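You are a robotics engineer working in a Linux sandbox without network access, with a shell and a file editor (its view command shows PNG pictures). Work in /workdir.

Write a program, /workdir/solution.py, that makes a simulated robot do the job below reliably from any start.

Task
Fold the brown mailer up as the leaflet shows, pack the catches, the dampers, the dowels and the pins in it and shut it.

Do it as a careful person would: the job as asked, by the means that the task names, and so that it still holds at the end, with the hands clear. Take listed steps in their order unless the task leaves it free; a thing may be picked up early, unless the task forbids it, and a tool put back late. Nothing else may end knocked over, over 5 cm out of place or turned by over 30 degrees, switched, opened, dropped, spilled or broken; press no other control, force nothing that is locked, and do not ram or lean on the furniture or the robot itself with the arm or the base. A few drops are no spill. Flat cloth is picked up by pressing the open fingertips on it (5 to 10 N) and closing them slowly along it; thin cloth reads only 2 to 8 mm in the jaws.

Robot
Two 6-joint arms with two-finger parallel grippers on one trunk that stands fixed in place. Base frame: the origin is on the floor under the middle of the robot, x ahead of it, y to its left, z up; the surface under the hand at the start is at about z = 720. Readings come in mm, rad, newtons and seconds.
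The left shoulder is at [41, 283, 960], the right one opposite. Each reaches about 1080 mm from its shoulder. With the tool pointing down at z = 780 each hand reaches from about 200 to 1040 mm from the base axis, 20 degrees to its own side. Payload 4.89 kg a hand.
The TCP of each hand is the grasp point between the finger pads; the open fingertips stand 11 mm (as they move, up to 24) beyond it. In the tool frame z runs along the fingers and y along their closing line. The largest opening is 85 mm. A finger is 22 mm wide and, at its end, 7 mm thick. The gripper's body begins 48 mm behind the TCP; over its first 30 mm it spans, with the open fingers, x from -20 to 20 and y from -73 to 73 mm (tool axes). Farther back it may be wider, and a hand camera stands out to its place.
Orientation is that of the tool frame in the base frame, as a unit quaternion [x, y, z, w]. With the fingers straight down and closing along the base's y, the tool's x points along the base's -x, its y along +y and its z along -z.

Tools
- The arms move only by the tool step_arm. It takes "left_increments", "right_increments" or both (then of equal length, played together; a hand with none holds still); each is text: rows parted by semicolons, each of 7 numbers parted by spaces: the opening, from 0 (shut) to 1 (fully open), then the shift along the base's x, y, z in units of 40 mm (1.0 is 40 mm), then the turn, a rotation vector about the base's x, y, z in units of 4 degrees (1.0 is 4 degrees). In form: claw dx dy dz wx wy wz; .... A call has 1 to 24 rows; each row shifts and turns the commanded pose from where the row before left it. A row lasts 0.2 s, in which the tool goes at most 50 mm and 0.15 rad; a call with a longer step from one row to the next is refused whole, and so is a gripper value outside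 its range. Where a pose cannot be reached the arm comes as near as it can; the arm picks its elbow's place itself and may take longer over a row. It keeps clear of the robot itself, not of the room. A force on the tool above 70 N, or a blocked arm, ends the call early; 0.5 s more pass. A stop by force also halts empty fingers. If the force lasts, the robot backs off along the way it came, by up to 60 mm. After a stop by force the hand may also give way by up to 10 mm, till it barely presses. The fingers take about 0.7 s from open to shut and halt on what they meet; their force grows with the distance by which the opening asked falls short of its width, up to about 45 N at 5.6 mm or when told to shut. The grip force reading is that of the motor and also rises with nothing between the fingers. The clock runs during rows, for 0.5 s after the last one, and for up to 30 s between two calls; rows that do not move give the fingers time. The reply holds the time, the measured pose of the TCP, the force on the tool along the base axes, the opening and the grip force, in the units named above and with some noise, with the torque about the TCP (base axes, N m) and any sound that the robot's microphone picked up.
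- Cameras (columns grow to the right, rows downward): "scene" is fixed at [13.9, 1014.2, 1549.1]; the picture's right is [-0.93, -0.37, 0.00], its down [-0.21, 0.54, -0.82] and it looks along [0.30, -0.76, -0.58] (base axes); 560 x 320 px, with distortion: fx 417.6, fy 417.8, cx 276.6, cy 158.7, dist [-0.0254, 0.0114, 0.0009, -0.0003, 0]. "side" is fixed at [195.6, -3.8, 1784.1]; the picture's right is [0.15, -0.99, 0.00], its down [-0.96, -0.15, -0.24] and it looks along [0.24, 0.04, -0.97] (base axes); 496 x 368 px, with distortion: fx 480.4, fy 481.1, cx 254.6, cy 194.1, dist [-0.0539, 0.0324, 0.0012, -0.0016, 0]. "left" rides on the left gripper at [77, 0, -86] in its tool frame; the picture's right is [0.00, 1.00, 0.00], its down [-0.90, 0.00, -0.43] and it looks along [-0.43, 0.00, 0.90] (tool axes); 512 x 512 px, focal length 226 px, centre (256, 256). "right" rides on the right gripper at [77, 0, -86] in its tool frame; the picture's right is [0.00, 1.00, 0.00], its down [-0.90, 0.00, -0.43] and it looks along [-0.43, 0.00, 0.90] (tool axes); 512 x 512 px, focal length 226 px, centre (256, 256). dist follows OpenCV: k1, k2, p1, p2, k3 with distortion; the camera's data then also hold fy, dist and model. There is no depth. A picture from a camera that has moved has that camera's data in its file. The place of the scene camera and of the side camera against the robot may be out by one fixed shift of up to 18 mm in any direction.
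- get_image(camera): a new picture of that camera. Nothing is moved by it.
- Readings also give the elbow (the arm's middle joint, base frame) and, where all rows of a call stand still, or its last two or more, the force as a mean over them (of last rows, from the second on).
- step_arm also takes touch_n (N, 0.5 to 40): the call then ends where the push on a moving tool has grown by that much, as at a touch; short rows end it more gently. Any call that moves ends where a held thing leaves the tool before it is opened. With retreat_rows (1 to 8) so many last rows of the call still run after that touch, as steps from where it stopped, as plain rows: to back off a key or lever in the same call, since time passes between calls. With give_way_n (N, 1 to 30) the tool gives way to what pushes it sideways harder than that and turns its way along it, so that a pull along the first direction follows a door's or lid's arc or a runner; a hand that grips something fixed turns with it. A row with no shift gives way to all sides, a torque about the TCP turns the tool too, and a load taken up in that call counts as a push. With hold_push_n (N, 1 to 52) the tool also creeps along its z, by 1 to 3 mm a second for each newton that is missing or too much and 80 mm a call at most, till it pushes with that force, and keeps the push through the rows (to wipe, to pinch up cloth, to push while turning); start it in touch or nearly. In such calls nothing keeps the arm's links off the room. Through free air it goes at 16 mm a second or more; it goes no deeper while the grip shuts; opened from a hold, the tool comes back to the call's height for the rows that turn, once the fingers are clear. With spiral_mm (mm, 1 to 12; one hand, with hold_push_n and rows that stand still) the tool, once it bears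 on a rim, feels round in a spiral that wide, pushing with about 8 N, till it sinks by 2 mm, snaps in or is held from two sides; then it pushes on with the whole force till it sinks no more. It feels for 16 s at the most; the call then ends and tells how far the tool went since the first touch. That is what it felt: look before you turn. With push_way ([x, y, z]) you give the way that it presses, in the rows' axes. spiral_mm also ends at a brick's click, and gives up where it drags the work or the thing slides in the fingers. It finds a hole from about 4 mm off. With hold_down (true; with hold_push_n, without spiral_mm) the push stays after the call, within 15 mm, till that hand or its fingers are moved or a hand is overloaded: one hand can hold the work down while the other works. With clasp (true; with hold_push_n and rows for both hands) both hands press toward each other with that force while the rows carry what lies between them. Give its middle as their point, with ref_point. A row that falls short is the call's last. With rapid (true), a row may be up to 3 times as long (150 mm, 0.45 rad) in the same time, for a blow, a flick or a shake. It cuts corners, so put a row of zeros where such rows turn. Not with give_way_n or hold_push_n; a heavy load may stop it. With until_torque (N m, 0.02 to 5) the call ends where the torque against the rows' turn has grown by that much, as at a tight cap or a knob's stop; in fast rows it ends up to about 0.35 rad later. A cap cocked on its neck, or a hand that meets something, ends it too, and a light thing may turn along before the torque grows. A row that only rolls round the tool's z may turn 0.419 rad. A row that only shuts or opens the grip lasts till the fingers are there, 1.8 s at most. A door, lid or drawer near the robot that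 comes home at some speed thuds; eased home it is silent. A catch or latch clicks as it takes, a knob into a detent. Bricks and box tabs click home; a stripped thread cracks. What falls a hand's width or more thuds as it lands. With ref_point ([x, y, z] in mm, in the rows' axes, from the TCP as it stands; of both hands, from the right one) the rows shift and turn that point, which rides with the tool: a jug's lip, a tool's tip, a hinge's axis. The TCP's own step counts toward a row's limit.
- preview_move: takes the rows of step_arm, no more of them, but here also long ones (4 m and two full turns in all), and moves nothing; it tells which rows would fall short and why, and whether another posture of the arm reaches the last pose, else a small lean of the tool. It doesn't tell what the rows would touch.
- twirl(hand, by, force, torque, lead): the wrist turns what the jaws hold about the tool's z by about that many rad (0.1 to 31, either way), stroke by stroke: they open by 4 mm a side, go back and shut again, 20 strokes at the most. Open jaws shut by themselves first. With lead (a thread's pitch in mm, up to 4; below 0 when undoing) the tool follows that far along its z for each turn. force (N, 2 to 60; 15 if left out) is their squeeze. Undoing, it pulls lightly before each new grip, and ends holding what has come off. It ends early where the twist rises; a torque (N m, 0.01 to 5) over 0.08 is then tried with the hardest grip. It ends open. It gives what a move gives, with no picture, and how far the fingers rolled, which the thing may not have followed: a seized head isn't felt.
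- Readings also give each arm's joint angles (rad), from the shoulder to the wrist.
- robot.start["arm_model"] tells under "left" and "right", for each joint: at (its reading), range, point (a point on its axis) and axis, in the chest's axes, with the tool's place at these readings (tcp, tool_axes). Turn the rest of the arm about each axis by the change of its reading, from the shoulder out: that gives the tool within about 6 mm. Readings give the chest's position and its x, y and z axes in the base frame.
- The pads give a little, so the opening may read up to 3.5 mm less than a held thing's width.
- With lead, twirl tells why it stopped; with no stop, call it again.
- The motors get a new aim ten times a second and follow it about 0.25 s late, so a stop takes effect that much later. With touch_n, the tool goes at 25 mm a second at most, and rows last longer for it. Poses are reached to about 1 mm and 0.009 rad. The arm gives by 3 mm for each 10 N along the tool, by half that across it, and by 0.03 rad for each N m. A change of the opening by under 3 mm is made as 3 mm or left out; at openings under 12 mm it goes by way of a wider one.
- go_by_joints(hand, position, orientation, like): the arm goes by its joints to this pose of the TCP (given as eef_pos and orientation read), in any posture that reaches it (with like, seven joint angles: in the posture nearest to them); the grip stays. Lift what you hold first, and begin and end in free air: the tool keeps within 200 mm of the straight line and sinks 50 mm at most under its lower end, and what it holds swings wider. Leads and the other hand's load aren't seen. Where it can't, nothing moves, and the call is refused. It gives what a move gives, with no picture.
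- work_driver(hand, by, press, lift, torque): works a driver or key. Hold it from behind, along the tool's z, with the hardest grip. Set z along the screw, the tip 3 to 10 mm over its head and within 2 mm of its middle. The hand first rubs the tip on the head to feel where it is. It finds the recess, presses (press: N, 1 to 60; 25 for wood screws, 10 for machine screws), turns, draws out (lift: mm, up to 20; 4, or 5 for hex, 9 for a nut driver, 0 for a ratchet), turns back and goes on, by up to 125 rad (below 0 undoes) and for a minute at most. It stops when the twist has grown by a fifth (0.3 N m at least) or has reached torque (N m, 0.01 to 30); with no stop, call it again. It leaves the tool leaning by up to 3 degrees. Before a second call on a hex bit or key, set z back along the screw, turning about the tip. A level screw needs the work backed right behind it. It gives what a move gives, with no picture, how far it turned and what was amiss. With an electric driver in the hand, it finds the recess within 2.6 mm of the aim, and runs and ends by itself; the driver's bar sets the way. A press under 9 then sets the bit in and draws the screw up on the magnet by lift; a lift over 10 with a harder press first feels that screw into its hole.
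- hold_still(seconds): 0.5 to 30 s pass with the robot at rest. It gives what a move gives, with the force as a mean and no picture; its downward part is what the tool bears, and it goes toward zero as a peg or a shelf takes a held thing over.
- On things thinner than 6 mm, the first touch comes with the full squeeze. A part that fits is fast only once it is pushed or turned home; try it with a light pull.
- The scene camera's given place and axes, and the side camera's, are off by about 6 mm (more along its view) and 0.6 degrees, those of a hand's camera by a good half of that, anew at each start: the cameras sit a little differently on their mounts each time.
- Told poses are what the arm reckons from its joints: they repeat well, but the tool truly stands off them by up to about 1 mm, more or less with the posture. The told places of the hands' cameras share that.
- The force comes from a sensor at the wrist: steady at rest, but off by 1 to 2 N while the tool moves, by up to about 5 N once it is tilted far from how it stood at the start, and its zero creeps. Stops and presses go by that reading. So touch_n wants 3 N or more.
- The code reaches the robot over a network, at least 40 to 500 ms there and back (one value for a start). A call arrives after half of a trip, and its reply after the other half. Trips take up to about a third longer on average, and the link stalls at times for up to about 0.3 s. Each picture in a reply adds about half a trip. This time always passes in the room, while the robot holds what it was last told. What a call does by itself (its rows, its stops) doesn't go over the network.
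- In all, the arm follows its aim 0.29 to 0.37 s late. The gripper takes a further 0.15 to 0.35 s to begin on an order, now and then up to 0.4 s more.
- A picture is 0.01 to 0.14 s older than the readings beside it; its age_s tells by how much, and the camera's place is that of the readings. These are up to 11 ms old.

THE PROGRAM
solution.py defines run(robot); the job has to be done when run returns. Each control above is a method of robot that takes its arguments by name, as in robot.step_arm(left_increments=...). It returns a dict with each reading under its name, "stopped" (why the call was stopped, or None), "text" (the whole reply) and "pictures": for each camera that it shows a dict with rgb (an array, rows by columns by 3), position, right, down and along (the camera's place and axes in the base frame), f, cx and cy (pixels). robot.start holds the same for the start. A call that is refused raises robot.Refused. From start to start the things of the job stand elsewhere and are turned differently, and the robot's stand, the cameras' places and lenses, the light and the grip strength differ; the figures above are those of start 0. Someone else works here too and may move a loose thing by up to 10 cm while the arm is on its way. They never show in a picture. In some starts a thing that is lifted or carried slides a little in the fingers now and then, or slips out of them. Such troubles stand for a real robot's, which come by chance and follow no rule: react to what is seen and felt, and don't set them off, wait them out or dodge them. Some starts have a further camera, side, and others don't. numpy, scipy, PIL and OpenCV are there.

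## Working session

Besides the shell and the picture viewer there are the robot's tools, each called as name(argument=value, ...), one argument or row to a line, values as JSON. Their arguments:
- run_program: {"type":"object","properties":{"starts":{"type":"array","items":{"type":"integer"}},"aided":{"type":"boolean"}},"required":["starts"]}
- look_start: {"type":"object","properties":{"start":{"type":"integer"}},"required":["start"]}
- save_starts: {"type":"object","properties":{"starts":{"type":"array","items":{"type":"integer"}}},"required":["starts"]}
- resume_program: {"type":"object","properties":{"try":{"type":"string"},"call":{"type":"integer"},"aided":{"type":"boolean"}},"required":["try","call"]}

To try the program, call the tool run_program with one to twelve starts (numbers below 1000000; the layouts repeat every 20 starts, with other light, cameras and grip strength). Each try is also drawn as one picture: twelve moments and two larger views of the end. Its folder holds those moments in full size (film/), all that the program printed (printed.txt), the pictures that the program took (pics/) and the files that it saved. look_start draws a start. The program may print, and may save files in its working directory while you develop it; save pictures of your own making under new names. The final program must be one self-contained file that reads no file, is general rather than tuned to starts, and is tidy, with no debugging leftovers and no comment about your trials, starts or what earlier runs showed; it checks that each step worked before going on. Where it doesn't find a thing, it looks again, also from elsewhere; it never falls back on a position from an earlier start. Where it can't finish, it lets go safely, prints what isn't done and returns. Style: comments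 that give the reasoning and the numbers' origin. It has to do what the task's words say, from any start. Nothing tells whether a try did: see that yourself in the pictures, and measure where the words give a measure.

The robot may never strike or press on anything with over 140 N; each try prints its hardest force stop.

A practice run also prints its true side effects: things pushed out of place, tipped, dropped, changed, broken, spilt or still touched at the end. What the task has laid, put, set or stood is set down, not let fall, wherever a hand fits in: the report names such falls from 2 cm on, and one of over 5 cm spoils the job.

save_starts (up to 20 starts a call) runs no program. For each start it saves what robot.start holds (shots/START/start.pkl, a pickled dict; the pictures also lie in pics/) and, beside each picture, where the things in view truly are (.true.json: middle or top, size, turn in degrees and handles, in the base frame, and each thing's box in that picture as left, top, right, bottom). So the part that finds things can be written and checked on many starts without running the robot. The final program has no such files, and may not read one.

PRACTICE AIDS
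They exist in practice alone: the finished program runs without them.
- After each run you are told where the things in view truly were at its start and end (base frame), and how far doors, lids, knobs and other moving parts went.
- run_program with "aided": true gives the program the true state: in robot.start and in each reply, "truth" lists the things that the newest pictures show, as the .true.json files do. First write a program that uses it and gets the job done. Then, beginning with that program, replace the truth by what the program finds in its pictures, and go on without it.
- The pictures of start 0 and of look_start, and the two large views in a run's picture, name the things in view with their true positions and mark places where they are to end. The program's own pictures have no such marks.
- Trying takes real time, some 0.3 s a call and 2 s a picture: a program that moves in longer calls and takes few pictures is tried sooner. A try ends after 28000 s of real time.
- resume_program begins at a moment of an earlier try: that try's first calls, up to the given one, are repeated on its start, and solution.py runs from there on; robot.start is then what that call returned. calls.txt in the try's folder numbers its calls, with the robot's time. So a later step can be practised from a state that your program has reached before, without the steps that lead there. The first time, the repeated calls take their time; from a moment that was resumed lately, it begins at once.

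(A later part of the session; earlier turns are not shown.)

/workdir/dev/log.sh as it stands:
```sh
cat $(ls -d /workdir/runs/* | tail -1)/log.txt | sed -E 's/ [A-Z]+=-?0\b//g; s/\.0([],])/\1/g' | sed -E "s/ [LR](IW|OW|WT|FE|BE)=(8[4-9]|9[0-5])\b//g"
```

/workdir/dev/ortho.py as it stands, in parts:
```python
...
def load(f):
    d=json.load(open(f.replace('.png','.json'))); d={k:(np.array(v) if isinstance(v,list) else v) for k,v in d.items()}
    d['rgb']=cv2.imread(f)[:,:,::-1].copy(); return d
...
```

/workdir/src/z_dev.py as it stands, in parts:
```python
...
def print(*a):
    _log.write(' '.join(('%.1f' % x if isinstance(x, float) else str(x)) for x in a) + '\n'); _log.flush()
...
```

```bash
cd /workdir; cat src/d_fold.py
```

```text
# ---------------------------------------------------------------- folding, packing and shutting

HINGE = vec(54, BOARD / 2)    # (y, z) of the back wall's crease
LID_HINGE = vec(54, 56.6)     # the lid's crease, once the back wall stands
SKIN = BALL + BOARD / 2       # from the middle of a fingertip to the middle of the board that it touches
PUSH = 45                     # the x at which the lid is pushed: near the hand that holds, or the mailer would turn
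GRIP = 25                     # the x at which the front wall is taken: clear of its thumb notch


def front_edge(back, front=0):
    """The front wall's edge while the back wall lies flat and the two creases stand at these angles."""
    return vec(GRIP, *(HINGE + polar(108, 180 - back) + polar(55, 180 - back - front)))


class Job(Scene):
    """The steps of the leaflet. Each is written for the right side, and mirrored by the hand's side s."""

    def angle(self, *name): return self.state.get(name if name[1:] else name[0], 0)
    def locked(self, s): return self.angle('inner', s) == 90

    def look(self, folded=(), height=190):
        """Find the mailer anew with the free hands. folded gives the angles expected of creases that have been worked."""
        hands = [hand for hand in self.hands if hand is not self.holder]
        for hand in hands:
            # The camera then stands over the mailer's middle line, and sees past the ears of both walls.
            hand.to(self.box, (hand.side * 200, 77, height), -90, (hand.side * 30, 0), 0, END).wait()
        self.rig.run()
        shots = self.rig.shoot(*hands)
        cards = [shot.card for shot in shots]
        state = expected = {**self.state, **dict(folded)}
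        slack = {**PLACE, **{name: 4 for name in MAILER.panels if name != 'floor' and state.get(name) != 90}}
        for _ in range(2):
            state = fit(MAILER, state, slack, shots, cards, (12, 6))[0]
            for name in dict(folded):
                state[name] = scan_fold(shots, state, name, range(0, 126, 5))
            state, tally = fit(MAILER, state, slack, shots, cards, (7, 4, 3), .3 * (len(hands) - 1))
            trace(self, 'look', tally, shots, state)  #D
            if agreement(tally) > .6:
                self.state = state
                return
            state = search_mailer(shots, expected, 140, 50)
        raise Snag('the mailer is not where and as it should be')

    def press(self, hand, place, spin, lean, newtons):
        """Bear down on a place with the shut fingers. The arm gives by 1 mm for 3 N along the tool, or 6 N across."""
        box, place = self.box, vec(*place)
        hand.to(box, place + (0, 0, 20), spin, lean, 0, TIP).wait(3).run().tare()
        hand.to(box, place + (0, 0, 9), speed=25).to(box, place + (0, 0, 2), speed=6).rest()
        for _ in range(5):
            x, y, z = hand.force(box)
            if abs(z - newtons) < 3 and math.hypot(x, y) < 2.5:
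                break
            hand.by(box, (x / 6, y / 6, (z - newtons) / 3) if z > 2 else (0, 0, -4), speed=6).rest()
        rep(hand, box, 'press')  #D
        need(hand.force(box)[2] > newtons / 2 and hand.at(box)[2] > place[2] - 2, 'found nothing to press on')

    def pinched(self, hand, what):
        rep(hand, self.box, what)  #D
        need(BOARD - 1.2 < hand.width < 2 * BOARD - .5, 'did not get hold of the ' + what)

    # ------------------------------------------------------------ the back and front walls

    def lift_front(self):
        """Nothing gets under flat board. So one hand pins the back wall, and a pad of the other lifts the front edge
        by friction, far enough to leave the crease between them bent."""
        box, hand, w = self.box, self.right, 60
        self.left.to(box, (GRIP - 10, 72, 80), 180, (-30, 0), 0, TIP)
        hand.to(box, (GRIP, -117, 80), 0, (0, -4), w, (0, w / 2 + BALL, reach(w) - BALL)).run()
        self.press(self.left, (GRIP - 10, 72, BOARD), 180, (-30, 0), 20)
        hand.to(box, (GRIP, -117, 9)).wait(3).run().tare()
        hand.to(box, (GRIP, -117, 1.8), speed=5).rest()
        z = hand.at(box)[2] - 1
        rep(hand, box, 'table')  #D
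        for y in np.arange(-114, -102, .7):
            if hand.to(box, (GRIP, y, z), speed=5).rest().force(box)[1] < -7:
                break
        rep(hand, box, 'edge')  #D
        # The push grows to about 14 N as the crease stiffens, and the pad leans back to stay under the edge.
        for back in np.interp(np.arange(1, 31), range(0, 31, 6), (0, 2, 6, 12, 18, 25)):
            inward = y + 109 + np.interp(back, (2, 20), (0, 5))
            place = front_edge(back, min(.45 * back, 9)) + (0, *polar(inward, -1.2 * back)) + (0, 0, z - .5)
            hand.to(box, place, lean=(0, -np.interp(back, (.5, 6), (4, 34))), speed=12, rate=15)
        hand.rest()
        rep(hand, box, 'lifted')  #D
        need(hand.force(box)[1] < -4, 'the front edge slipped off the finger')
        hand.to(box, (GRIP, -130, 30), speed=40)

    def fold_back(self):
        """Fold the back wall's crease upside down: wall and lid stay on the table, and the floor is turned over them."""
        if self.angle('back') > 50:
            return
        self.lay_out()
        self.lift_front()
        box, hand, w = self.box, self.right, 50
        hand.to(box, (GRIP, -122, 14), 0, (0, -34), w, (0, w / 2, reach(w) - 12), 60)
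        for back in range(4, 56, 3):
            hand.to(box, front_edge(back, 3), speed=50)
        # The fingers go 63 mm in, past the front wall onto the floor, so that the front crease is held flat.
        hand.to(box, front_edge(55), lean=(0, -35), point=(0, (w - BOARD) / 2, 24 - 63), speed=40)
        hand.to(box, front_edge(55), w=14, point=(0, (14 - BOARD) / 2, 24 - 63), steps=4).wait()
        hand.to(box, front_edge(55), w=0, point=(0, 0, 24 - 63), steps=2).wait(4).run()
        self.pinched(hand, 'floor')
        self.left.by(box, (0, 0, 12), speed=30).by(box, (-80, 40, 40)).to(box, (-300, 0, 200), -90, (0, 0)).run()
        # 135 degrees is as far as it goes, for the ears then meet the sides. The hand needs room from the leaflet for that.
        hand.to(box, (GRIP, 54, 1), lean=(0, 0), point=(0, 0, 124)).to(box, (GRIP, -20, 1), speed=60)
        hand.to(box, (GRIP, -20, .5), lean=(0, 45), rate=25).rest()
        self.pinched(hand, 'floor')
        hand.to(box, (GRIP, -20, 1.5), lean=(0, 0)).to(box, (GRIP, 54, 1.5), speed=60)
        # Take hold of the front wall alone, and lay the floor down by it: the back wall and the lid rise.
        hand.wait(3, 16).settle().to(box, (GRIP, 54, 109.5), point=(0, 0, 44), speed=60).wait(5, 0).run()
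        self.pinched(hand, 'front wall')
        for back in range(85, -1, -5):
            lean = 0, np.interp(back, (0, 50, 90), (-10, -40, 0))
            hand.to(box, (GRIP, *(HINGE + polar(108, 180 - back))), lean=lean, speed=60)
        stand = self.stand
        hand.to(stand, (GRIP, -54, 2), 0, (0, 0), speed=60).to(stand, (GRIP, -54, .5), lean=(0, 45), rate=25).wait()
        hand.to(stand, (GRIP, -54, .5), lean=(0, 0)).rest()
        self.pinched(hand, 'front wall')
        self.holder = hand
        self.state.update(stand.state, front=90)
        self.look({'back': 65})
        need(self.angle('back') > 50, 'the back wall does not stand')

    def hold_front(self, hand):
        """Hold the mailer by its front wall, upright and pressed lightly on the table."""
        if self.holder is hand:
            return
        if self.holder:
            self.let_go()
        box, s = self.box, hand.side
        hand.to(box, (s * 35, -62, 95), -90 + 90 * s, (s * 15, 0), 44, END).settle()
        hand.to(box, (s * 35, -59, 22), speed=60).to(box, (s * 35, -54, 22), w=0, steps=5).wait()
        hand.by(box, (0, 0, -.7)).rest()
        self.pinched(hand, 'front wall')
        self.holder, self.state['front'] = hand, 90
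        if math.dist(box.origin, self.stand.origin) > 15 or abs(wrap(box.yaw - self.stand.yaw)) > 4:
            hand.to(self.stand, (s * 35, -54, 21.5), -90 + 90 * s, (s * 15, 0), speed=50, rate=15).rest()
            self.state.update(self.stand.state)
            self.look()

    def let_go(self, next_holder=None):
        hand, self.holder = self.holder, next_holder
        hand.point = vec(*END)
        hand.wait(4, 36).settle().by(self.box, (hand.side * 15, -5, 80)).to(self.box, (hand.side * 220, -20, 200), -90, (0, 0)).run()
        self.look({'front': 88 if self.locked(1) else 68})

    # ------------------------------------------------------------ the ears and the sides

    def fold_ears(self, hand):
        """Wipe both ears of one side round to 165 degrees with the shut fingers, so that they stay square.

        An ear that stood out farther would overhang the side and bear it down."""
        s = hand.side
        for t, name in ((-1, 'front ear'), (1, 'back ear')):
            if self.angle(name, s) < 55:
                self.hold_front(hand.other)
                box, wall = self.box, 90 if t < 0 else self.angle('back')
                hand.to(box, (s * 210, t * 90, 70), -90, (s * 40, 0), 0, KNOB).settle().to(box, (s * 133, t * 88, 24))
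                for a in np.linspace(-10, 165, 19):
                    u, v = polar(34, a) + polar(14, a - 90)
                    hand.to(box, (s * (95 + u), t * (54 + (20 * cos(wall) - v) / sin(wall)), 24), speed=40)
                hand.wait().to(box, (s * 72, t * 8, 30), speed=80).to(box, (s * 100, t * 8, 85), speed=100)
                hand.to(box, (s * 200, t * 8, 85))
        self.look({('front ear', s): 88, ('back ear', s): 88})
        need(min(self.angle('front ear', s), self.angle('back ear', s)) >= 55, 'an ear is not folded in')

    def raise_side(self, hand):
        """The holder rocks the mailer to let a finger under a side, which then is pushed up."""
        s, holder = hand.side, hand.other
        if self.angle('outer', s) > 31:
            return
        self.hold_front(holder)
        box, far_edge = self.box, (-s * 98, 0, 0)
        hand.to(box, (s * 245, 0, 50), -90, (s * 45, 0), 0, KNOB).settle().to(box, (s * 235, 0, 14), speed=60).run()
        holder.swing(box, far_edge, (0, -s * 10, 0)).rest()
        peek(self, 'rock'); rep(holder, box)  #D
        hand.to(box, (s * 198, 0, 16), speed=60).run()
        holder.wait().swing(box, far_edge, (0, s * 10, 0), rate=14)
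        for a in range(15, 96, 5):
            x, z = (98, BOARD / 2) + polar(92, a) + polar(11.3, a - 90)
            hand.to(box, (s * x, 0, z), speed=50)
        hand.wait().to(box, (s * 200, 0, 110), speed=80).run()
        self.look({('outer', s): 40})
        need(self.angle('outer', s) > 31, 'a side wall has not risen')

    def hold_lid(self, hand):
        """Take the sagging lid by its flap and bring it upright, and the back wall with it."""
        box, s, x = self.box, hand.side, hand.side * 50
        y, z = box.into(MAILER.outlines(self.state)[list(MAILER.panels).index('flap')][4])[1:] - HINGE
        sag = math.degrees(math.atan2(z, y))
        print('sag', sag)  #D

        def on_lid(r, a): return (x, *(HINGE + polar(r, a)))

        hand.to(box, (s * 200, 60, 260), -90 + 90 * s, (0, 10), 60, END).to(box, on_lid(235, sag), lean=(0, 15)).settle()
        hand.to(box, on_lid(180, sag), speed=80).to(box, on_lid(175, 75), speed=60)
        hand.to(box, on_lid(150, 75), w=30, steps=4).to(box, on_lid(150, 75), w=0, steps=4).wait(3)
        hand.swing(box, (0, *HINGE), (15, 0, 0)).rest().tare().by(box, (0, 0, -4), speed=6).rest()
        self.pinched(hand, 'lid')
        self.state.update(back=89, lid=0, flap=0)

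    def span(self, hand, inner, outer, steps):
        """Put the ends of the two pads at these places."""
        s, jaw = hand.side, vec(*outer) - inner
        w, skew = np.linalg.norm(jaw), math.degrees(math.atan2(-jaw[1], jaw[0]))
        lean = polar(math.degrees(math.asin(-jaw[2] / w)), -skew) * (s, 1)
        return hand.to(self.box, (inner + jaw / 2) * (s, 1, 1), -90 - s * skew, lean, w, (0, 0, reach(w)), steps=steps)

    def roll_side(self, hand, lid_hand=None):
        """One finger pushes the side up and its inner wall over the ears; the other then backs the outer wall.

        The ears pass under the wall's top only if the front and the back wall both are upright. On the first side
        the other hand has to hold the back, so the jaws stand skew and the outer pad pushes the front corner home."""
        s, box = hand.side, self.box
        need(self.angle('outer', s) > 28, 'the side has sunk')
        y, jaw = -10, vec(56, 0, -16)
        inner, w = vec(228, y, 110), np.linalg.norm(jaw)
        hand.to(box, (inner + jaw / 2) * (s, 1, 1), -90, (s * 16, 0), w, (0, 0, reach(w))).settle()
        self.span(hand, vec(228, y, 26), (228, y, 26) + jaw, 5)
        for a in range(24, 91, 3):
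            if a > 45:
                # By the top of the arc the outer finger is well clear of the front wall, which leans out by 25 mm, or the side.
                y, jaw = (y - 17 / 15, jaw + vec(-45, -65, -20) / 15) if lid_hand else (y, jaw + vec(14, 0, -10) / 15)
            x, z = (98, BOARD / 2) + polar(114, a) + (np.interp(a, (30, 90), (14, 19)), np.interp(a, (30, 90), (-18, -26)))
            self.span(hand, vec(x, y, z), (x, y, z) + jaw, 2 if a == 24 else 1)
        for a in range(95, 136 if lid_hand else 171, 5):
            x, z = (95, 56.6) + polar(np.interp(a, (90, 135, 170), (33, 30, 37)), a) + polar(np.interp(a, (90, 135, 170), (19, 12, 5)), a - 90)
            inner = vec(x, y, z)
            self.span(hand, inner, inner + jaw, 1)
        hand.wait()
        if lid_hand:
            self.span(hand, inner + (0, 19, 0), (91, -56, 46), 10).rest()
            self.span(hand, vec(70, 0, 66), (92.4, -57, 44), 8).rest()
            self.span(hand, vec(64, -4, 42), (92.6, -57.5, 40), 6).rest()
            peek(self, 'deeper'); rep(hand, box)  #D
            # The outer pad, 22 mm wide, rolls round the corner till the jaws are square to the wall.
            for skew, along, z in ((50, -5, 32), (40, 1, 30), (30, 7, 30), (15, 13, 30), (0, 19, 30)):
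                out = polar(1, -skew)
                outer = (99.35, -55) + polar(along, 90 - skew) - (.5 + max(0, along - 11) * sin(skew) / cos(skew)) * out
                inner = outer - out * (outer[0] + 11 * sin(skew) - 74) / cos(skew)
                self.span(hand, vec(*inner, z), (*outer, z), 4)
            y = -36
        else:
            self.span(hand, inner, (99, y, 49), 5).wait(4)
            self.span(hand, vec(64, y, 42), (99, y, 40), 6).rest()
            rep(hand, box, 'deeper')  #D
            self.span(hand, vec(74, y, 30), (99, y, 30), 4)
        # The tabs drag on the floor for the last 20 degrees, so the inner wall is pushed home by its lower edge.
        for inner, outer, z, steps in ((65, 100, 12, 5), (65, 100, 6, 3), (80, 99.5, 6, 6), (91.5, 98, 6, 6)):
            self.span(hand, vec(inner, y, z), (outer, y, z), steps).wait(2 * (z == 6))
        hand.wait(5, 0).run()
        rep(hand, box, 'clamp'); peek(self, 'clamp')  #D
        need(7 < hand.width < 12.5, 'the inner wall has not come down')

    def press_top(self, hand, y):
        """Press on a rolled wall with about 20 N, to make its tabs click into their slots. The hand leans off the lid."""
        box, x = self.box, hand.side * 93
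        hand.to(box, (x, y, 72), -90, (0, -8 if y < 0 else -20), 0, END).wait(3).settle().tare()
        hand.to(box, (x, y, 61), speed=20).to(box, (x, y, 51), speed=5).rest()
        rep(hand, box, 'top')  #D
        hand.by(box, (0, 0, 25), speed=60).run()

    def lock_side(self, hand):
        s, other = hand.side, hand.other
        if self.locked(s):
            return
        self.raise_side(hand)
        clicks = self.rig.clicks
        if self.locked(-s):
            self.hold_front(other)
            self.roll_side(hand)
        else:
            self.hold_front(hand)
            self.hold_lid(other)
            self.let_go(other)
            self.roll_side(hand, other)
            self.holder = None
            other.wait(4, 40).settle().by(self.box, (0, 0, 75)).to(self.box, (-s * 120, -62, 230), lean=(-s * 15, 0))
            self.hold_front(other)
        hand.point = vec(*END)
        hand.wait(6, 14).wait(2, 24).settle().by(self.box, (0, 0, 66))
        for y in (-10, 22, -28):
            self.press_top(hand, y)
            if self.rig.clicks >= clicks + 2:
                break
        hand.to(self.box, (s * 200, -10, 130))
        need(self.rig.clicks >= clicks + 2, 'the tabs have not clicked home')
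        self.state.update({(name, s): 90 for name in ('outer', 'top', 'inner', 'front ear', 'back ear')})
        self.look({'back': 88})

    # ------------------------------------------------------------ the cartons

    def pack(self, carton):
        """The cartons lie in one layer, two by two. Open fingers don't fit between them and the walls, so each is let go
        with the fingertips just over its neighbours, 8 mm above the floor."""
        if carton.name in self.packed:
            return
        if self.holder:
            self.let_go()
        hand = self.spot(carton)
        need(self.take(hand, carton, 15), 'did not get hold of the ' + carton.name)
        box, (x, y) = self.box, carton.slot
        u, v, z = hand.aim(box)
        s = math.copysign(1, u)
        if v > 0:
            # Low over the table, and round the wings, which reach out to 133.
            hand.to(box, (s * max(abs(u), 235), v, z)).to(box, (s * 230, 0, z), -90, (0, -15))
        if v > 0 or abs(u) > 165:
            hand.to(box, (s * 165, -15, z), -90, (0, -15))
        hand.by(box, (0, 0, 78 - z), speed=100).to(box, (x, y - 6, 78), -90, (0, -15))
        hand.to(box, (x, y, 55), speed=60).to(box, (x, y, 19.5), speed=40)
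        need(self.carry(hand, carton), 'lost the ' + carton.name)
        rep(hand, box, 'put')  #D
        hand.wait(4, carton.length + 4).settle().by(box, (0, -20, 80))
        hand.to(box, (-hand.side * 50, -30, 130), -90 + 90 * hand.side, (0, 0), 0, END, rate=40).settle()
        need(carton.shows(self.rig.shoot(hand), Frame(*box.out((x, y, 0))[:2], box.yaw)), 'the %s are not in the mailer' % carton.name)
        if carton.name in NEW: print(box.into(SEEN[carton.name]['centre']) - (x, y, 0), SEEN[carton.name]['tilt'])  #D
        self.packed.add(carton.name)
        hand.to(box, (hand.side * 230, -30, 190), -90, speed=220, rate=40)

    # ------------------------------------------------------------ the lid

    def fold_wing(self, hand, gap):
        """The front finger wipes the wing round, and the jaws then clamp it back against the lid, to this gap."""
        box, s, w, z = self.box, hand.side, 40, 112
        hand.to(box, (s * 200, 100, 190), -90 + 90 * s, (s * 55, 0), w, (0, 0, reach(w))).settle().to(box, (s * 120, 95, z))
        for a in range(-10, 101, 10):
            x, y = (87, 54 + w / 2 + BALL) + polar(30, -a) + polar(10, 90 - a)
            hand.to(box, (s * x, y, z), speed=40)
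        hand.wait().to(box, (s * 58, 49, z), speed=40).wait().to(box, (s * 58, 42.5, z), w=26, steps=3).wait()
        hand.to(box, (s * 58, 54 + BOARD / 2 - max(gap, BOARD) / 2, z), w=gap, steps=5).wait(4).run()
        rep(hand, box, 'wing')  #D

    def fold_lid(self):
        """The wings are folded to stand square. The flap gets less: its spring against the front wall keeps the lid shut."""
        left, right = self.hands
        self.look()
        box = self.box
        left.to(box, (-120, 40, 260), 180, (-15, 0), 50, END).to(box, (-40, 54, 250)).settle()
        left.to(box, (-10, 54, 148), speed=80).wait(6, 0).by(box, (0, 0, -1.5)).rest()
        self.pinched(left, 'lid')
        self.fold_wing(right, 0)
        left.wait(4, 40).settle().by(box, (-25, 0, 95)).run()
        right.by(box, (0, 0, -1.5))
        left.to(box, (0, 85, 250), 180, (-15, 0), 0, TIP).settle().to(box, (0, 70, 197), speed=80)
        for a in range(0, 113, 8):
            left.to(box, (0, *((54, 161.2) + polar(36, 90 + a) + polar(SKIN, a))), speed=30)
        left.wait().to(box, (0, 10, 240), speed=80).to(box, (-200, 60, 250))
        self.fold_wing(left, 10)
        for hand in self.hands:
            hand.wait(4, 24)
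        self.rig.run()
        for hand in self.hands:
            hand.wait()
        self.rig.run()
        for hand in self.hands:
            hand.resync().by(box, (hand.side * 82, 0, 57), speed=80)
        self.look({('wing', -1): 95, ('wing', 1): 100, 'flap': 55})
        need(min(self.angle('wing', -1), self.angle('wing', 1)) > 84 and self.angle('flap') > 35, 'the wings or the flap stand out')

    def straddle(self, hand, slope, flap, away=0, **how):
        """Fingertips on the lid and on the flap, 30 mm to either side of their crease, or that far away from there."""
        crease = LID_HINGE + polar(104.6, 180 - slope)
        a = crease + polar(30, -slope) + polar(SKIN, 90 - slope)
        b = crease + polar(30, 180 - slope + flap) + polar(SKIN, 90 - slope + flap)
        w, lean = np.linalg.norm(a - b) - 2 * BALL, slope - flap / 2
        middle = (a + b) / 2 + polar(away, 90 - lean)
        return hand.to(self.box, (PUSH, *middle), 180, (0, lean), w, (0, 0, reach(w) - BALL), **how)

    def shut(self):
        """One hand holds the mailer down. The other lowers the lid, with the flap bent to 113 degrees, at which its edge
        passes 8 mm behind the front wall."""
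        box, hand = self.box, self.left
        slope = min(90, 180 - self.angle('back') - self.angle('lid'))

        def push_lid(slope, lean, above=0, **how):
            place = LID_HINGE + polar(74.6, 180 - slope) + polar(SKIN, 90 - slope) + polar(above, 90 - lean)
            return hand.to(box, (PUSH, *place), 180, (0, lean), point=(0, hand.w / 2 + BALL, reach(hand.w) - BALL), **how)

        self.right.to(box, (200, -30, 150), -90, (40, 0), 0, TIP)
        hand.to(box, (-150, 40, 230), 180, (0, 10), 80, END)
        self.press(self.right, (96, -30, 58), -90, (40, 0), 18)
        lean = min(25, slope)
        push_lid(slope + 3, lean, 190 - 1.2 * slope).settle()
        push_lid(slope + 3, lean, 15, speed=80)
        if slope > 28:
            # The far finger first draws the lid forward, for at the upright lid a straddling hand would be out of reach.
            for slope in np.linspace(slope, min(slope, 56), 12):
                push_lid(slope, lean, speed=40)
            self.straddle(hand, slope, 45, steps=6).wait()
            self.straddle(hand, slope, 70, steps=3).wait()
            self.straddle(hand, slope - 2, 92, steps=4).wait(3)
            self.straddle(hand, slope - 4, 113, steps=4).wait(4).run()
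            peek(self, 'bent'); rep(hand, box)  #D
            need(hand.width < hand.w + 2.5, 'the flap does not bend')
            for slope in np.linspace(slope - 6, 22, 10):
                self.straddle(hand, slope, 113, steps=1 if slope > 40 else 2)
            hand.rest()
            peek(self, 'in'); rep(hand, box)  #D
            need(hand.at(box)[2] - hand.aim(box)[2] < 3.5, 'the flap has not entered')
        # From here the finger on the lid pushes alone.
        for slope in np.linspace(slope - 1, 0, 8):
            push_lid(slope, 0, speed=20, rate=25)
        hand.wait().by(box, (0, 0, -3), speed=5).rest()
        rep(hand, box, 'shut')  #D
        hand.by(box, (0, 0, 60), speed=40).run()
        self.right.by(box, (0, 0, 10), speed=30).by(box, (60, 0, 60))
        self.look({'flap': 89, 'lid': 89})
        if self.angle('lid') > 70:
            # From low down, each degree of the lid moves its far edge by 5 mm against the table.
            self.look({'lid': 89}, 100)
        need(self.angle('lid') > 85, 'the lid does not stay shut')

    def recover(self):
        """Let go of whatever is held, and draw both hands straight up."""
        self.holder = None
        for hand in self.hands:
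            hand.path, hand.point = [], vec(*END)
            hand.resync().wait(5, min(hand.width + 16, 85) if hand.width > 1 else 0).settle()
            hand.by(BASE, (0, 0, max(0, 250 - hand.aim(BASE)[2])), speed=80).run()
        if self.angle('back') > 50:
            self.look({name: self.state.get(name, 0) for name in MAILER.panels if name != 'floor' and self.state.get(name) != 90})
        elif self.bench:
            self.review()
```

```bash
cd /workdir; cat src/e_main.py src/z_dev.py src/mk.py src/log.sh; cat dev/v.py; ls runs | tail -20
```

```text
def run(robot):
    robot = Spy(robot)  #D
    job = Job(robot)
    left, right = job.hands
    steps = [('finding the things', job.survey), ('laying the blank ready', job.lay_out), ('the back and front walls', job.fold_back),
             ('the left ears', lambda: job.fold_ears(left)), ('the right ears', lambda: job.fold_ears(right)),
             ('raising the right side', lambda: job.raise_side(right)), ('raising the left side', lambda: job.raise_side(left)),
             ('locking the right side', lambda: job.lock_side(right)), ('locking the left side', lambda: job.lock_side(left)),
             *[('packing the ' + carton.name, lambda carton=carton: job.pack(carton)) for carton in job.cartons],
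             ('the wings and the flap', job.fold_lid), ('shutting the lid', job.shut)]
    first = restore(job)  #D
    for k, (name, step) in enumerate(steps):
        if k < first: continue  #D
        checkpoint(job, k, name)  #D
        if k >= STOP: return  #D
        for attempt in range(3):
            try:
                if attempt:
                    job.recover()
                step()
                break
            except (Snag, robot.Refused) as snag:
                print('SNAG %s: %s.' % (name, snag))
                job.rig.shoot(); robot.get_image(camera='scene'); peek(job, 'snag')  #D
            except Exception: print(traceback.format_exc()[-700:]); return  #D
        else:
            print('Not done: ' + name)
            return
    print('The mailer is folded, packed and shut.')

# ================================================================ DEV
import pickle, base64, zlib, time, traceback
_log = open('log.txt', 'w')
def print(*a):
    _log.write(' '.join(('%.1f' % x if isinstance(x, float) else str(x)) for x in a) + '\n'); _log.flush()
np.set_printoptions(suppress=True, precision=1, linewidth=200)
SIDE = [True]; CALLS = [0]; SEEN = {}; NEW = set(); AIDED = [False]; NPIC = [0]
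class Spy:
    def __init__(self, robot): self.robot = robot; self.start = robot.start; self.Refused = robot.Refused
    def step_arm(self, **k): CALLS[0] += 1; NEW.clear(); return self.robot.step_arm(**k)
    def get_image(self, **k):
        CALLS[0] += 1; r = self.robot.get_image(**k); t = r.get('truth') or []
        for x in (t['things'] if isinstance(t, dict) else t): SEEN[x['name']] = x; NEW.add(x['name']); AIDED[0] = True
        return r
def note(r):
    odd = [l for l in r['text'].split('\n') if l and not l.startswith(('t:', 'left_', 'right_', 'chest', 'left joints', 'right joints', 'stops so'))]
    if odd: print('NOTE #%d' % CALLS[0], re.sub(r'; the commanded pose.*?("|\')', '', str(odd)).replace('the force on the tool changed by as much as was asked', 'touch').replace('stopped in row ', 'r')[:160])
def short(n): return ''.join(w[0] for w in n.replace('brown mailer ', '').split()).upper()
def abbr(k): return k[0].upper() + k[1] if isinstance(k, str) else 'LR'[k[1] > 0] + ''.join(w[0] for w in k[0].split())
def true_pose():
    a = []; b = []
    for (n, k), p in TRUTHPTS.items():
        t = SEEN.get(('brown mailer ' + n).strip())
        if t and t['name'] in NEW and ((n, k) == ('', 'centre') or k == 'pivot' and n.endswith(('outer wall', 'front wall', 'back wall')) or FLAT[0]):
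            q = t['handles'][0] if k == 'h' else t[k]; a.append(complex(*p)); b.append(complex(*q[:2]))
    m = SEEN.get('brown mailer')
    if len(a) < 3: return m and m['name'] in NEW and (*m['centre'][:2], m['yaw'])
    a = np.array(a); b = np.array(b); r = ((b - b.mean()) * np.conj(a - a.mean())).sum(); r /= abs(r); o = b.mean() - r * a.mean()
    return o.real, o.imag, np.degrees(np.angle(r))
FLAT = [True]; LASTEST = {}; LASTTRU = {}
def trace(job, tag, tally, shots, state=None):
    q = state or job.state; FLAT[0] = not any(v for k, v in q.items() if k not in ('x', 'y', 'yaw'))
    t = true_pose() if AIDED[0] else None
    err = t and vec(*Frame(*t).into(Frame.of(q).origin)[:2], wrap(q['yaw'] - t[2]))
    est = ' '.join('%s%.0f' % (abbr(k), v) for k, v in q.items() if k not in ('x', 'y', 'yaw') and abs(v) > 6 and v != 90 and abs(v - LASTEST.get(k, 0)) > 5); LASTEST.update(q)
    tru = ' '.join('%s%.0f' % (short(n), SEEN[n]['now']) for n in sorted(NEW) if abs(SEEN[n].get('now', 0) - LASTTRU.get(n, 0)) > 3); LASTTRU.update({n: SEEN[n].get('now', 0) for n in NEW})
    print('#%d' % CALLS[0], tag, vec(q['x'], q['y'], q['yaw']), 'ag %.2f' % agreement(tally), '' if err is None else err, est, tru and '| ' + tru)
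    ims = []
    for sh in shots[-4:]:
        im = sh.rgb.copy(); im[~sh.seen] = im[~sh.seen] * .7 + (0, 0, 40)
        for o in MAILER.outlines(q): cv2.polylines(im, [np.round(16 * np.clip(sh.project(o), -2000, 2000)).astype('i4')], True, (0, 255, 255), 1, cv2.LINE_AA, 4)
        ims.append(im[:400])
    cv2.imwrite('fit_%03d.jpg' % CALLS[0], np.hstack(ims)[:, :, ::-1])
    pickle.dump((q, [(sh.hand.name, sh.hand.mount, sh.hand.grey, sh.position, sh.axes, sh.f, cv2.imencode('.png', sh.rgb)[1], np.packbits(sh.seen)) for sh in shots], {n: SEEN[n] for n in NEW}), open('fit_%03d.pkl' % CALLS[0], 'wb'))
def trace_carton(job, c):
    t = SEEN.get(c.name) if c.name in NEW else None
    print('#%d' % CALLS[0], c.name, vec(c.state['x'], c.state['y'], c.state['yaw']), 'q %.2f %.2f' % c.quality, vec(*c.frame.into(t['centre']), wrap(t['yaw'] - c.state['yaw']), t['tilt']) if t else '')
def rep(h, X, tag=''):
    print('  ' + h.name[0], tag, h.at(X) - h.aim(X), 'F', h.force(X).round(), h.width)
def dump(o):
    if isinstance(o, (Hand, Frame, Table, Carton)): return (type(o).__name__, {k: dump(v) for k, v in vars(o).items() if k not in ('rig', 'label', 'probes')})
    return o
def checkpoint(job, i, name):
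    print('== %d' % i, name, 'at call', CALLS[0])
    d = {k: dump(v) for k, v in vars(job).items() if k not in ('rig', 'left', 'right', 'hands', 'cartons', 'holder')}
    pickle.dump((CALLS[0], d, [dump(h) for h in job.hands], [c.state for c in job.cartons], job.holder and job.holder.name), open('cp_%d.pkl' % i, 'wb'))
def restore(job):
    if not RESUME: SIDE[0] = 'side' in job.rig.last['pictures']; return 0
    try: job.rig.robot.robot.get_image(camera='side'); CALLS_EXTRA = 1
    except job.rig.robot.Refused: SIDE[0] = False; CALLS_EXTRA = 0
    AIDED[0] = 'truth' in job.rig.last
    def make(o):
        if isinstance(o, tuple) and o and o[0] in ('Frame', 'Table'):
            x = object.__new__(globals()[o[0]]); vars(x).update({k: make(v) for k, v in o[1].items()}); return x
        return o
    CALLS[0], d, hands, cs, holder = pickle.loads(zlib.decompress(base64.b64decode(RESUME[1])))
    vars(job).update({k: make(v) for k, v in d.items()}); CALLS[0] += CALLS_EXTRA
    for h, (_, v) in zip(job.hands, hands): vars(h).update(v)
    for c, s in zip(job.cartons, cs): c.state = s
    job.holder = holder and getattr(job, holder)
    return RESUME[0]
def peek(job, tag, *cams):
    if not AIDED[0]: return
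    job.rig.run()
    for c in cams or ('side', 'scene'):
        if c != 'side' or SIDE[0]: job.rig.robot.get_image(camera=c)
    FLAT[0] = job.state.get('back', 0) < 5; t = true_pose()
    print('#%d' % CALLS[0], tag, 'brown mailer' in NEW and SEEN['brown mailer']['tilt'] or '', t and vec(*job.box.into((t[0], t[1], 720))[:2], wrap(t[2] - job.box.yaw)), ' '.join('%s%.0f' % (short(n), SEEN[n]['now']) for n in sorted(NEW) if abs(SEEN[n].get('now', 0) - LASTTRU.get(n, 0)) > 1.5)); LASTTRU.update({n: SEEN[n].get('now', 0) for n in NEW})
def margin(hand, poses):
    m = min(math.dist((p - 266 * R[:, 2])[:2], (60, -420 * hand.side)) for p, R, w in poses)
    if m < 297: print('TIGHT #%d' % (CALLS[0] + 1), hand.name, m)
# mk.py [final] | [from RUN STAGE] [to STAGE]
import sys,glob,pickle,base64,zlib,re,py_compile
a=sys.argv[1:]; P='/workdir/src/'
s=''.join(open(f).read() for f in sorted(glob.glob(P+'[a-e]_*.py')))
if 'final' in a: s=''.join(l for l in s.splitlines(True) if not l.rstrip().endswith('#D'))
else:
    s+=open(P+'z_dev.py').read()+'TRUTHPTS = %r\n'%{k:tuple(map(float,v.round(1))) for k,v in pickle.load(open('/workdir/dev/truthpts.pkl','rb')).items()}
    r=None
    if 'from' in a:
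        run,i=a[a.index('from')+1:][:2]; d=sorted(glob.glob('/workdir/runs/%s*'%run))[-1]; raw=open(d+'/cp_%s.pkl'%i,'rb').read()
        r=(int(i),base64.b64encode(zlib.compress(raw))); print('resume',d.split('/')[-1],'call',pickle.loads(raw)[0])
    s+='RESUME = %r\nSTOP = %d\n'%(r,int(a[a.index('to')+1]) if 'to' in a else 99)
open('/workdir/solution.py','w').write(s); py_compile.compile('/workdir/solution.py',doraise=True)
# log.sh [RUN-prefix] [v|from-stage] : logs of the last (or given) run; without v only what is unusual
r=${1:-$(ls /workdir/runs | tail -1 | cut -d_ -f1)}
for d in /workdir/runs/${r}*; do echo "--- $(basename $d)"; sed -E 's/\.0?([], ])/\1/g; s/([^ ])  +/\1 /g; s/\[ +/[/g' $d/log.txt | cut -c1-190 | if [ "$2" = v ]; then cat; elif [ -n "$2" ]; then sed -n "/^== $2 /,\$p"; else grep -vE "^  [lr] |^== |left the tool|click, click|^grip|^sag|^shows .* (1|0.[5-9])|touch|ag (0\.[89]|1)|^park|^stroke|^table|^bench| q (0\.[7-9]|1)|^\[.*\[\]"; fi; done
import cv2,sys,glob,numpy as np
# v.py run file[:x0,y0,x1,y1] ... -> /tmp/v.png, each tile 400 high
d=sorted(glob.glob('/workdir/runs/%s*'%sys.argv[1]))[-1]; T=[]
import os; H=int(os.environ.get('H',400)); N=int(os.environ.get('N',3))
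for a in sys.argv[2:]:
    n,_,c=a.partition(':'); im=cv2.imread(sorted(glob.glob(d+'/pics/%s*.png'%n))[0])
    if c: x0,y0,x1,y1=map(int,c.split(',')); im=im[y0:y1,x0:x1]
    T.append(cv2.resize(im,(int(im.shape[1]*H/im.shape[0]),H),interpolation=cv2.INTER_CUBIC))
rows=[np.hstack(T[i:i+N]) for i in range(0,len(T),N)]; W=max(r.shape[1] for r in rows)
cv2.imwrite('/tmp/v.png',np.vstack([np.pad(r,((0,0),(0,W-r.shape[1]),(0,0))) for r in rows]))
054_start8
055_start21
055_start23
055_start27
055_start34
056_start34
057_start34
058_start21
058_start23
058_start27
058_start29
058_start32
058_start35
059_start32
060_start22
060_start25
060_start27
060_start28
060_start30
060_start39
```

```bash
cd /workdir; sh src/log.sh 060_start39 5; sh src/log.sh 060_start22 v | head -40
```

```text
--- 060_start39
== 5 raising the right side at call 122
#127 rock 5 [-4.2 0.9 -0.6] FW88 LOW5
  l [0.4 0.2 0.1] F [-1 -1 1] 2.8
#132 look [471 -3.1 -88.5] ag 0.86 [1.2 -0.9 0.3] Ro44 | LOW1 ROW41
== 6 raising the left side at call 132
#137 look [476.2 -2.3 -89.4] ag 0.87 [0.3 0.2 -0.4] Fr65 
  r front wall [-0.4 0.5 1.8] F [1 -2 6] 2.8
#144 rock 9 [1.8 0.7 -0 ] 
  r [-0.3 0.5 0.9] F [-0 -0 4] 2.8
#149 look [476.9 -3.8 -89.9] ag 0.81 [0.8 -0.8 -0.2] Lo43 | LOW42
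== 7 locking the right side at call 149
sag 56.1
  l lid [0.1 1.4 3.6] F [-2 -0 7] 3.2
#158 look [477.4 -2.8 -89.6] ag 0.93 [-0.2 0.4 0.4] Fr64 Ba89 | BW88
NOTE #162 ['r4 (right hand): the held thing left the tool]
NOTE #165 ['r8 (right hand): the held thing left the tool]
#168 deeper [-0.9 4.6 0.8] FW84 RBE89 RFE89 RIW34 ROW88 RWT92
  r [0 -0.1 0.8] F [-2 -1 2] 61.6
  r clamp [-0.6 -0.2 0.6] F [-1 -1 3] 9.2
#173 clamp [-1.4 3.6 0.3] FW82 RIW110 ROW90 RWT71
  l front wall [-0.2 1.3 1.1] F [0 1 2] 2.8
NOTE #179 ['heard: click, click']
  r top [-1.2 0.5 8 ] F [1 -4 20] 0.0
#182 look [477 -2.1 -89.5] ag 0.82 [1.3 -0.9 -0.2] | FW90
== 8 locking the left side at call 182
#187 look [477.4 -2.5 -89.5] ag 0.95 [1.4 -0.2 0.1] Lw21 | RWT83
  r front wall [0.6 -0.1 0.5] F [0 -0 4] 2.8
  l deeper [-1.2 -0.6 2.1] F [-5 1 7] 42.0
NOTE #194 ['r22 (left hand): the held thing left the tool]
NOTE #195 ['r3 (left hand): the held thing left the tool]
NOTE #196 ['r2 (left hand): the held thing left the tool]
  l clamp [3.9 2.1 11.9] F [3 -17 38] 66.8
#199 clamp 9 [-3.3 8.7 -5 ] FW82 LBE89 LFE89 LIW39 LOW87 LWT84 RIW100 RWT79
SNAG locking the left side: the inner wall has not come down.
#204 snag 9 [-3.2 9 -5.3] LLW89
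#211 look [479.1 -0.2 -90.2] ag 0.78 [1.2 -3.1 0.6] Ba78 Li28 Lbe21 Lo120 Lw81 | LIW32 LLW84 LOW74 LWT73
  r front wall [0.1 -0.6 0.7] F [0 -1 3] 2.8
  l deeper [-1 2.2 2.4] F [-12 0 7] 35.2
  l clamp [2.2 -0.6 2.5] F [1 -3 9] 12.4
#221 clamp [6.9 5.9 -8.5] FW91 LBE90 LFE90 LIW107 LOW90
NOTE #223 ['heard: click, click']
  l top [-0.8 3.4 8 ] F [-9 4 21] 0.0
#227 look [477 -2 -90.7] ag 0.93 [4 -2 -0.7] Ba85 Li19 | LIW90 LWT89 L14
== 9 packing the catches at call 227
#232 look [478.2 -0.5 -90.2] ag 0.91 [1.4 -0.7 -0.4] | LLW74
#234 catches [468.3 443.1 -89.9] q 0.95 0.94 [-0.9 0.7 9 -0.1 0 ]
grip catches 66 18.9
  l put [-0.6 1.4 0.4] F [4 0 -1] 66.0
shows catches 0.51 [0 0]
[0.6 1.7 12 ] 0
== 10 packing the dampers at call 242
#245 dampers [565.7 382.7 -90.8] q 0.88 0.94 [-1.3 0.3 9 0.8 0 ]
grip dampers 70.4 19.8
NOTE #250 ['r6 (left hand): the held thing left the tool]
SNAG packing the dampers: lost the dampers.
#256 snag [41.4 31.9 -5.3] LIW85 LLW90 LWT94 L18
#263 look [498.6 -3.2 -88 ] ag 0.16 [-37.6 -15 7.7] Fr99 Li22 Rw6 
#263 look [509.2 -42.7 -95.7] ag 0.95 [0.7 -0.6 0 ] Fr90 Lw99 
SNAG packing the dampers: cannot find the dampers.
#279 snag [-0.6 0.6 -0 ] 
#286 look [509.9 -42.8 -95.5] ag 0.82 [0.7 0.1 0.3] 
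SNAG packing the dampers: cannot find the dampers.
#302 snag [-0.7 -0.1 -0.3] 
Not done: packing the dampers
--- 060_start22
== 0 finding the things at call 0
#10 survey [590.6 58.5 137.9] ag 0.96 [-1.6 -0.1 -0.5] 
[1.3 -2.2 6.9 0.2 0.2 -0.4] [-1.5 0.1 -2.4 -0 0 -0 ] 405 606 -585 [826 60 15] []
bench 539 0 22.1
== 1 laying the blank ready at call 10
#12 catches [549.3 315.3 75 ] q 0.88 0.88 [-0.9 2.1 9 2 0 ]
park catches [549.3 315.3] [600 350] 0
grip catches 59.1 0.0
#19 review [590.6 58.2 137.9] ag 0.91 [-1.7 0.1 -0.4] 
#21 catches [601.8 283.5 87.9] q 0.87 0.94 [-0.6 2.7 9 -0.9 0 ]
park catches [601.8 283.5] [600 350] 0
grip catches 66 18.3
#31 review [590.7 58.2 137.9] ag 0.91 [-1.8 0.1 -0.4] 
stroke (1, -1, 0) 16 [566.8 61.5 182 ]
#35 cage [590.9 58 138 ] ag 0.65 [-2.1 0.1 -0.3] 
table [0.1 -0.5]
  l [0.3 -0.3 0.4] F [-0 1 -4] 50.4
  r [-1.9 0.7 0.2] F [0 -0 -0] 50.4
#41 review [570.4 59.9 180.5] ag 0.97 [-2.6 1.5 -0.5] 
stroke (-1, -1, 0) 31 [539 0 270]
#45 cage [570.7 61.3 180.7] ag 0.55 [-2.9 0.2 -0.3] 
#48 review [569.8 60.2 180.6] ag 0.99 [-2 1.2 -0.5] 
stroke (-1, -1, 0) 31 [539 0 270]
#52 cage [571.1 61.2 180.7] ag 0.55 [-3.3 0.3 -0.3] 
#55 review [570.1 60.2 180.5] ag 0.99 [-2.3 1.2 -0.5] 
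stroke (-1, -1, 0) 31 [539 0 270]
#59 cage [570.8 61.2 180.7] ag 0.55 [-3 0.2 -0.3] 
#62 review [570.3 59.9 180.5] ag 0.97 [-2.5 1.5 -0.5] 
stroke (-1, -1, 0) 31 [539 0 270]
#66 cage [568.6 59.7 181.3] ag 0.51 [-0.8 1.8 0.3] 
#69 review [569.9 59.6 180.6] ag 0.92 [-2.1 1.8 -0.5] 
stroke (-1, -1, 0) 31 [539 0 270]
#73 cage [568.7 59.7 181.3] ag 0.54 [-0.8 1.8 0.3] 
#76 review [569.8 59.7 180.6] ag 0.96 [-2 1.7 -0.5] 
stroke (-1, -1, 0) 31 [539 0 270]
#80 cage [570.8 61.1 180.7] ag 0.56 [-3 0.4 -0.4] 
#83 review [569.8 60.1 180.5] ag 0.99 [-2 1.3 -0.5] 
stroke (-1, -1, 0) 31 [539 0 270]
#87 cage [568 60.9 181.3] ag 0.55 [-0.2 0.5 0.3] 
```

View /workdir/runs/060_start22/fit_045.jpg

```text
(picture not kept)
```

```bash
cd /workdir; ls runs/060_start39/pics | sed -n 40,100p | tr '\n' ' '; sed -n 183,201p runs/060_start39/calls.txt | cut -c1-200
```

```text
078_right.png 082_left.json 082_left.png 083_right.json 083_right.png 092_left.json 092_left.png 093_right.json 093_right.png 133_left.json 133_left.png 140_left.json 140_left.png 144_left.json 144_left.png 145_right.json 145_right.png 155_right.json 155_right.png 159_side.json 159_side.png 160_scene.json 160_scene.png 165_right.json 165_right.png 170_left.json 170_left.png 171_right.json 171_right.png 177_side.json 177_side.png 178_scene.json 178_scene.png 183_left.json 183_left.png 193_right.json 193_right.png 203_side.json 203_side.png 204_scene.json 204_scene.png 208_side.json 208_side.png 209_scene.json 209_scene.png 219_right.json 219_right.png 223_left.json 223_left.png 224_right.json 224_right.png 237_side.json 237_side.png 238_scene.json 238_scene.png 239_left.json 239_left.png 240_right.json 240_right.png 241_scene.json 241_scene.png 183 450.8 s step_arm
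184 455.1 s step_arm
185 457.3 s step_arm
186 457.3 s get_image
187 457.5 s get_image
188 462.0 s step_arm
189 466.1 s step_arm
190 468.2 s step_arm
191 474.4 s step_arm
192 480.7 s step_arm
193 485.2 s step_arm
194 490.3 s step_arm
195 501.1 s step_arm
196 502.8 s step_arm
197 525.0 s step_arm
198 525.0 s get_image
199 525.1 s get_image
200 525.3 s get_image
201 525.4 s get_image
```

View /workdir/runs/060_start39/fit_187.jpg

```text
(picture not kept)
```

```bash
cd /workdir; rm -f /tmp/v.png; python3 - <<'E'
import pickle,glob
for f in sorted(glob.glob('runs/060_start39/fit_*.pkl')):
    q,_,t=pickle.load(open(f,'rb'))
    print(f[-7:-4],{k.replace('brown mailer ',''):round(v['now']) for k,v in t.items() if 'wing' in k or k.endswith('lid')})
E
H=400 N=2 python3 dev/v.py 060_start39 203 204 208 209
```

```text
010 {'right lid wing': 0}
049 {'lid': 0, 'right lid wing': 0}
053 {}
059 {'lid': 0, 'left lid wing': 0, 'right lid wing': 0}
063 {}
071 {}
103 {'left lid wing': 0}
109 {'left lid wing': 48}
114 {'left lid wing': 48, 'right lid wing': 0}
122 {'right lid wing': 0}
132 {'right lid wing': 0}
137 {'left lid wing': 48, 'right lid wing': 0}
149 {'left lid wing': 48}
158 {'lid': 2, 'left lid wing': 48, 'right lid wing': 0}
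182 {'lid': 0, 'left lid wing': 48}
187 {'left lid wing': 48, 'right lid wing': 0}
211 {'left lid wing': 84, 'right lid wing': 0}
227 {'lid': 14, 'right lid wing': 0}
232 {'left lid wing': 74, 'right lid wing': 0}
263 {'lid': 18, 'left lid wing': 90, 'right lid wing': 0}
286 {'lid': 18, 'left lid wing': 90, 'right lid wing': 0}
```

View /tmp/v.png

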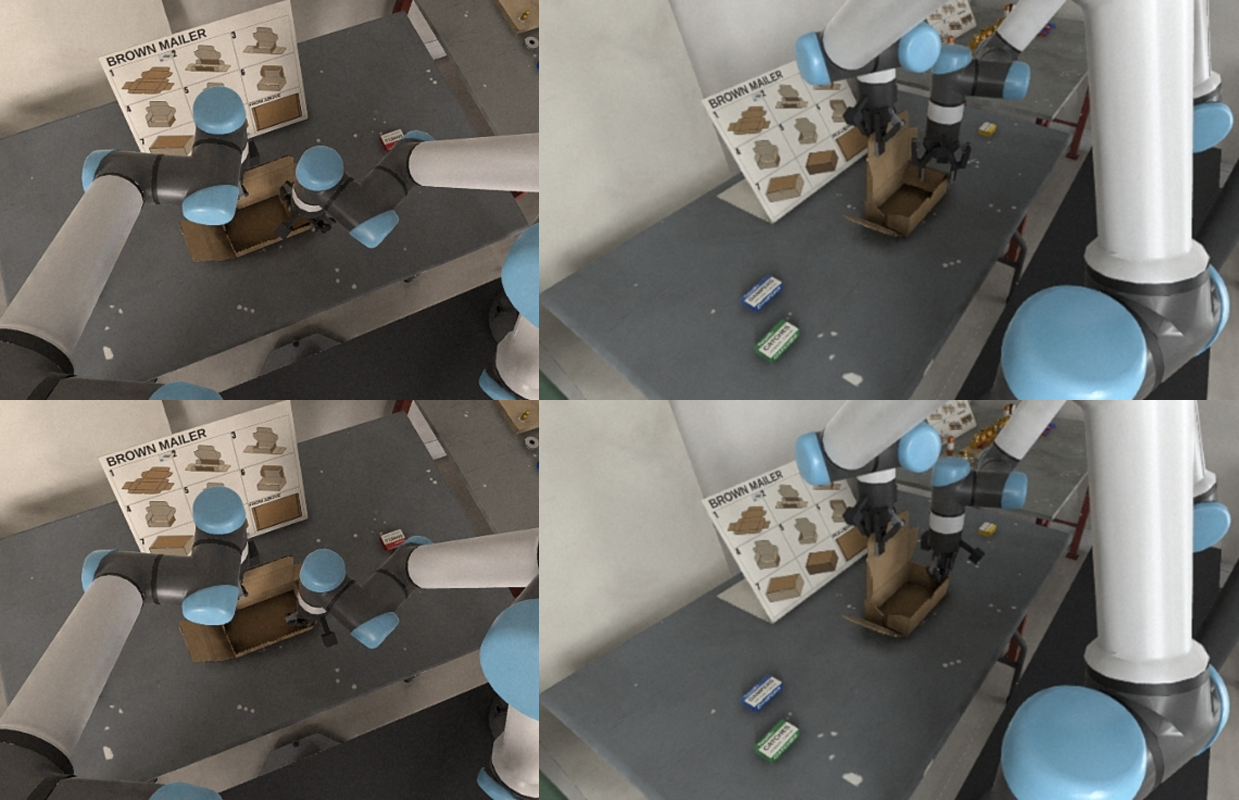

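```bash
cd /workdir; sh src/log.sh 060_start39 2 | head -32; for r in 27 25 28 30; do sh src/log.sh 060_start$r 2 | grep -A3 "^== 3"|grep look;  sh src/log.sh 060_start$r 2 | grep -B1 "^== 3"|grep look; done; python3 - <<'E'
import cv2,numpy as np
a=cv2.imread('/workdir/runs/060_start39/fit_103.jpg');b=cv2.imread('/workdir/runs/060_start39/fit_109.jpg')
cv2.imwrite('/tmp/w.png',np.hstack([a,b]))
E
```

```text
--- 060_start39
== 2 the back and front walls at call 71
  l press [1 0.9 6.7] F [0 -2 20] 0.0
  r table [0.4 -1 0.8] F [0 0 2] 60.4
  r edge [0.4 -3.6 0.5] F [-0 -8 3] 62.8
  r lifted [0.6 -5.7 0.8] F [2 -13 3] 64.0
  r floor [1.1 -0.3 -0.2] F [3 -0 -1] 3.2
  r floor [1.3 -0.5 1.8] F [-2 1 6] 3.2
  r front wall [0.3 -0.1 -0.2] F [0 -0 -1] 2.8
  r front wall [0.5 0.1 -0.2] F [0 0 0] 2.8
#103 look [469.1 0.8 -89.8] ag 0.88 [-0.7 -0.8 0.1] Ba55 | BW58 FW85
== 3 the left ears at call 103
#109 look [469.4 -1.6 -89.6] ag 0.84 [-1.1 -0.5 0.1] Lfe90 Lbe90 | LBE83 LFE87 LLW48
== 4 the right ears at call 109
#114 look [472.2 -3.9 -89.5] ag 0.88 [0.9 0.2 0.5] Fr65 
  l front wall [0.4 -0.6 2.3] F [2 -1 5] 2.8
#122 look [471.1 -3.4 -88.7] ag 0.87 [1.3 -0.9 -0 ] Ba54 Rfe90 Rbe90 | BW54 FW90 RBE85 RFE86
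== 5 raising the right side at call 122
#127 rock 5 [-4.2 0.9 -0.6] FW88 LOW5
  l [0.4 0.2 0.1] F [-1 -1 1] 2.8
#132 look [471 -3.1 -88.5] ag 0.86 [1.2 -0.9 0.3] Ro44 | LOW1 ROW41
== 6 raising the left side at call 132
#137 look [476.2 -2.3 -89.4] ag 0.87 [0.3 0.2 -0.4] Fr65 
  r front wall [-0.4 0.5 1.8] F [1 -2 6] 2.8
#144 rock 9 [1.8 0.7 -0 ] 
  r [-0.3 0.5 0.9] F [-0 -0 4] 2.8
#149 look [476.9 -3.8 -89.9] ag 0.81 [0.8 -0.8 -0.2] Lo43 | LOW42
== 7 locking the right side at call 149
sag 56.1
  l lid [0.1 1.4 3.6] F [-2 -0 7] 3.2
#158 look [477.4 -2.8 -89.6] ag 0.93 [-0.2 0.4 0.4] Fr64 Ba89 | BW88
NOTE #162 ['r4 (right hand): the held thing left the tool]
#91 look [537.3 -1.2 -90.2] ag 0.97 [-0.6 -0.6 -0.3] Lfe90 Lbe90 | LBE87 LFE87
#96 look [541.9 -1.4 -89.7] ag 0.97 [-0.6 0.9 0.3] Fr66 
#85 look [538.1 -0.8 -90.1] ag 0.95 [-0.5 0.2 -0.2] Ba57 | BW58 FW88
#102 look [537.6 -2.7 -90.1] ag 0.95 [-0.1 -0.3 -0.2] Lfe90 Lbe90 | LBE88 LFE88
#107 look [540.3 -3.5 -89.8] ag 0.97 [0.5 0.3 0.2] Fr68 
#96 look [537.3 -3.2 -90.2] ag 0.93 [0.2 -0.6 -0.3] Ba56 | BW56 FW90
#143 look [487.8 -2.9 -90.4] ag 0.94 [-0.9 -0.1 -0.5] Lfe90 Lbe90 | LBE86 LFE86
#148 look [492 -3.6 -90.1] ag 0.97 [-0.4 1 -0.1] Fr67 
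#137 look [487.4 -2.8 -90.4] ag 0.91 [-0.8 -0.3 -0.1] Ba56 | BW57 FW90
#89 look [487.1 -0.7 -90.1] ag 0.95 [-0.4 0.4 -0.4] Lfe90 Lbe90 | LBE87 LFE86
#94 look [490.8 -1.3 -89.5] ag 0.96 [0.3 0.7 -0.5] Fr68 
#83 look [487.1 -1.2 -90.3] ag 0.92 [-0 0.2 -0.4] Ba57 | BW57 FW90
```

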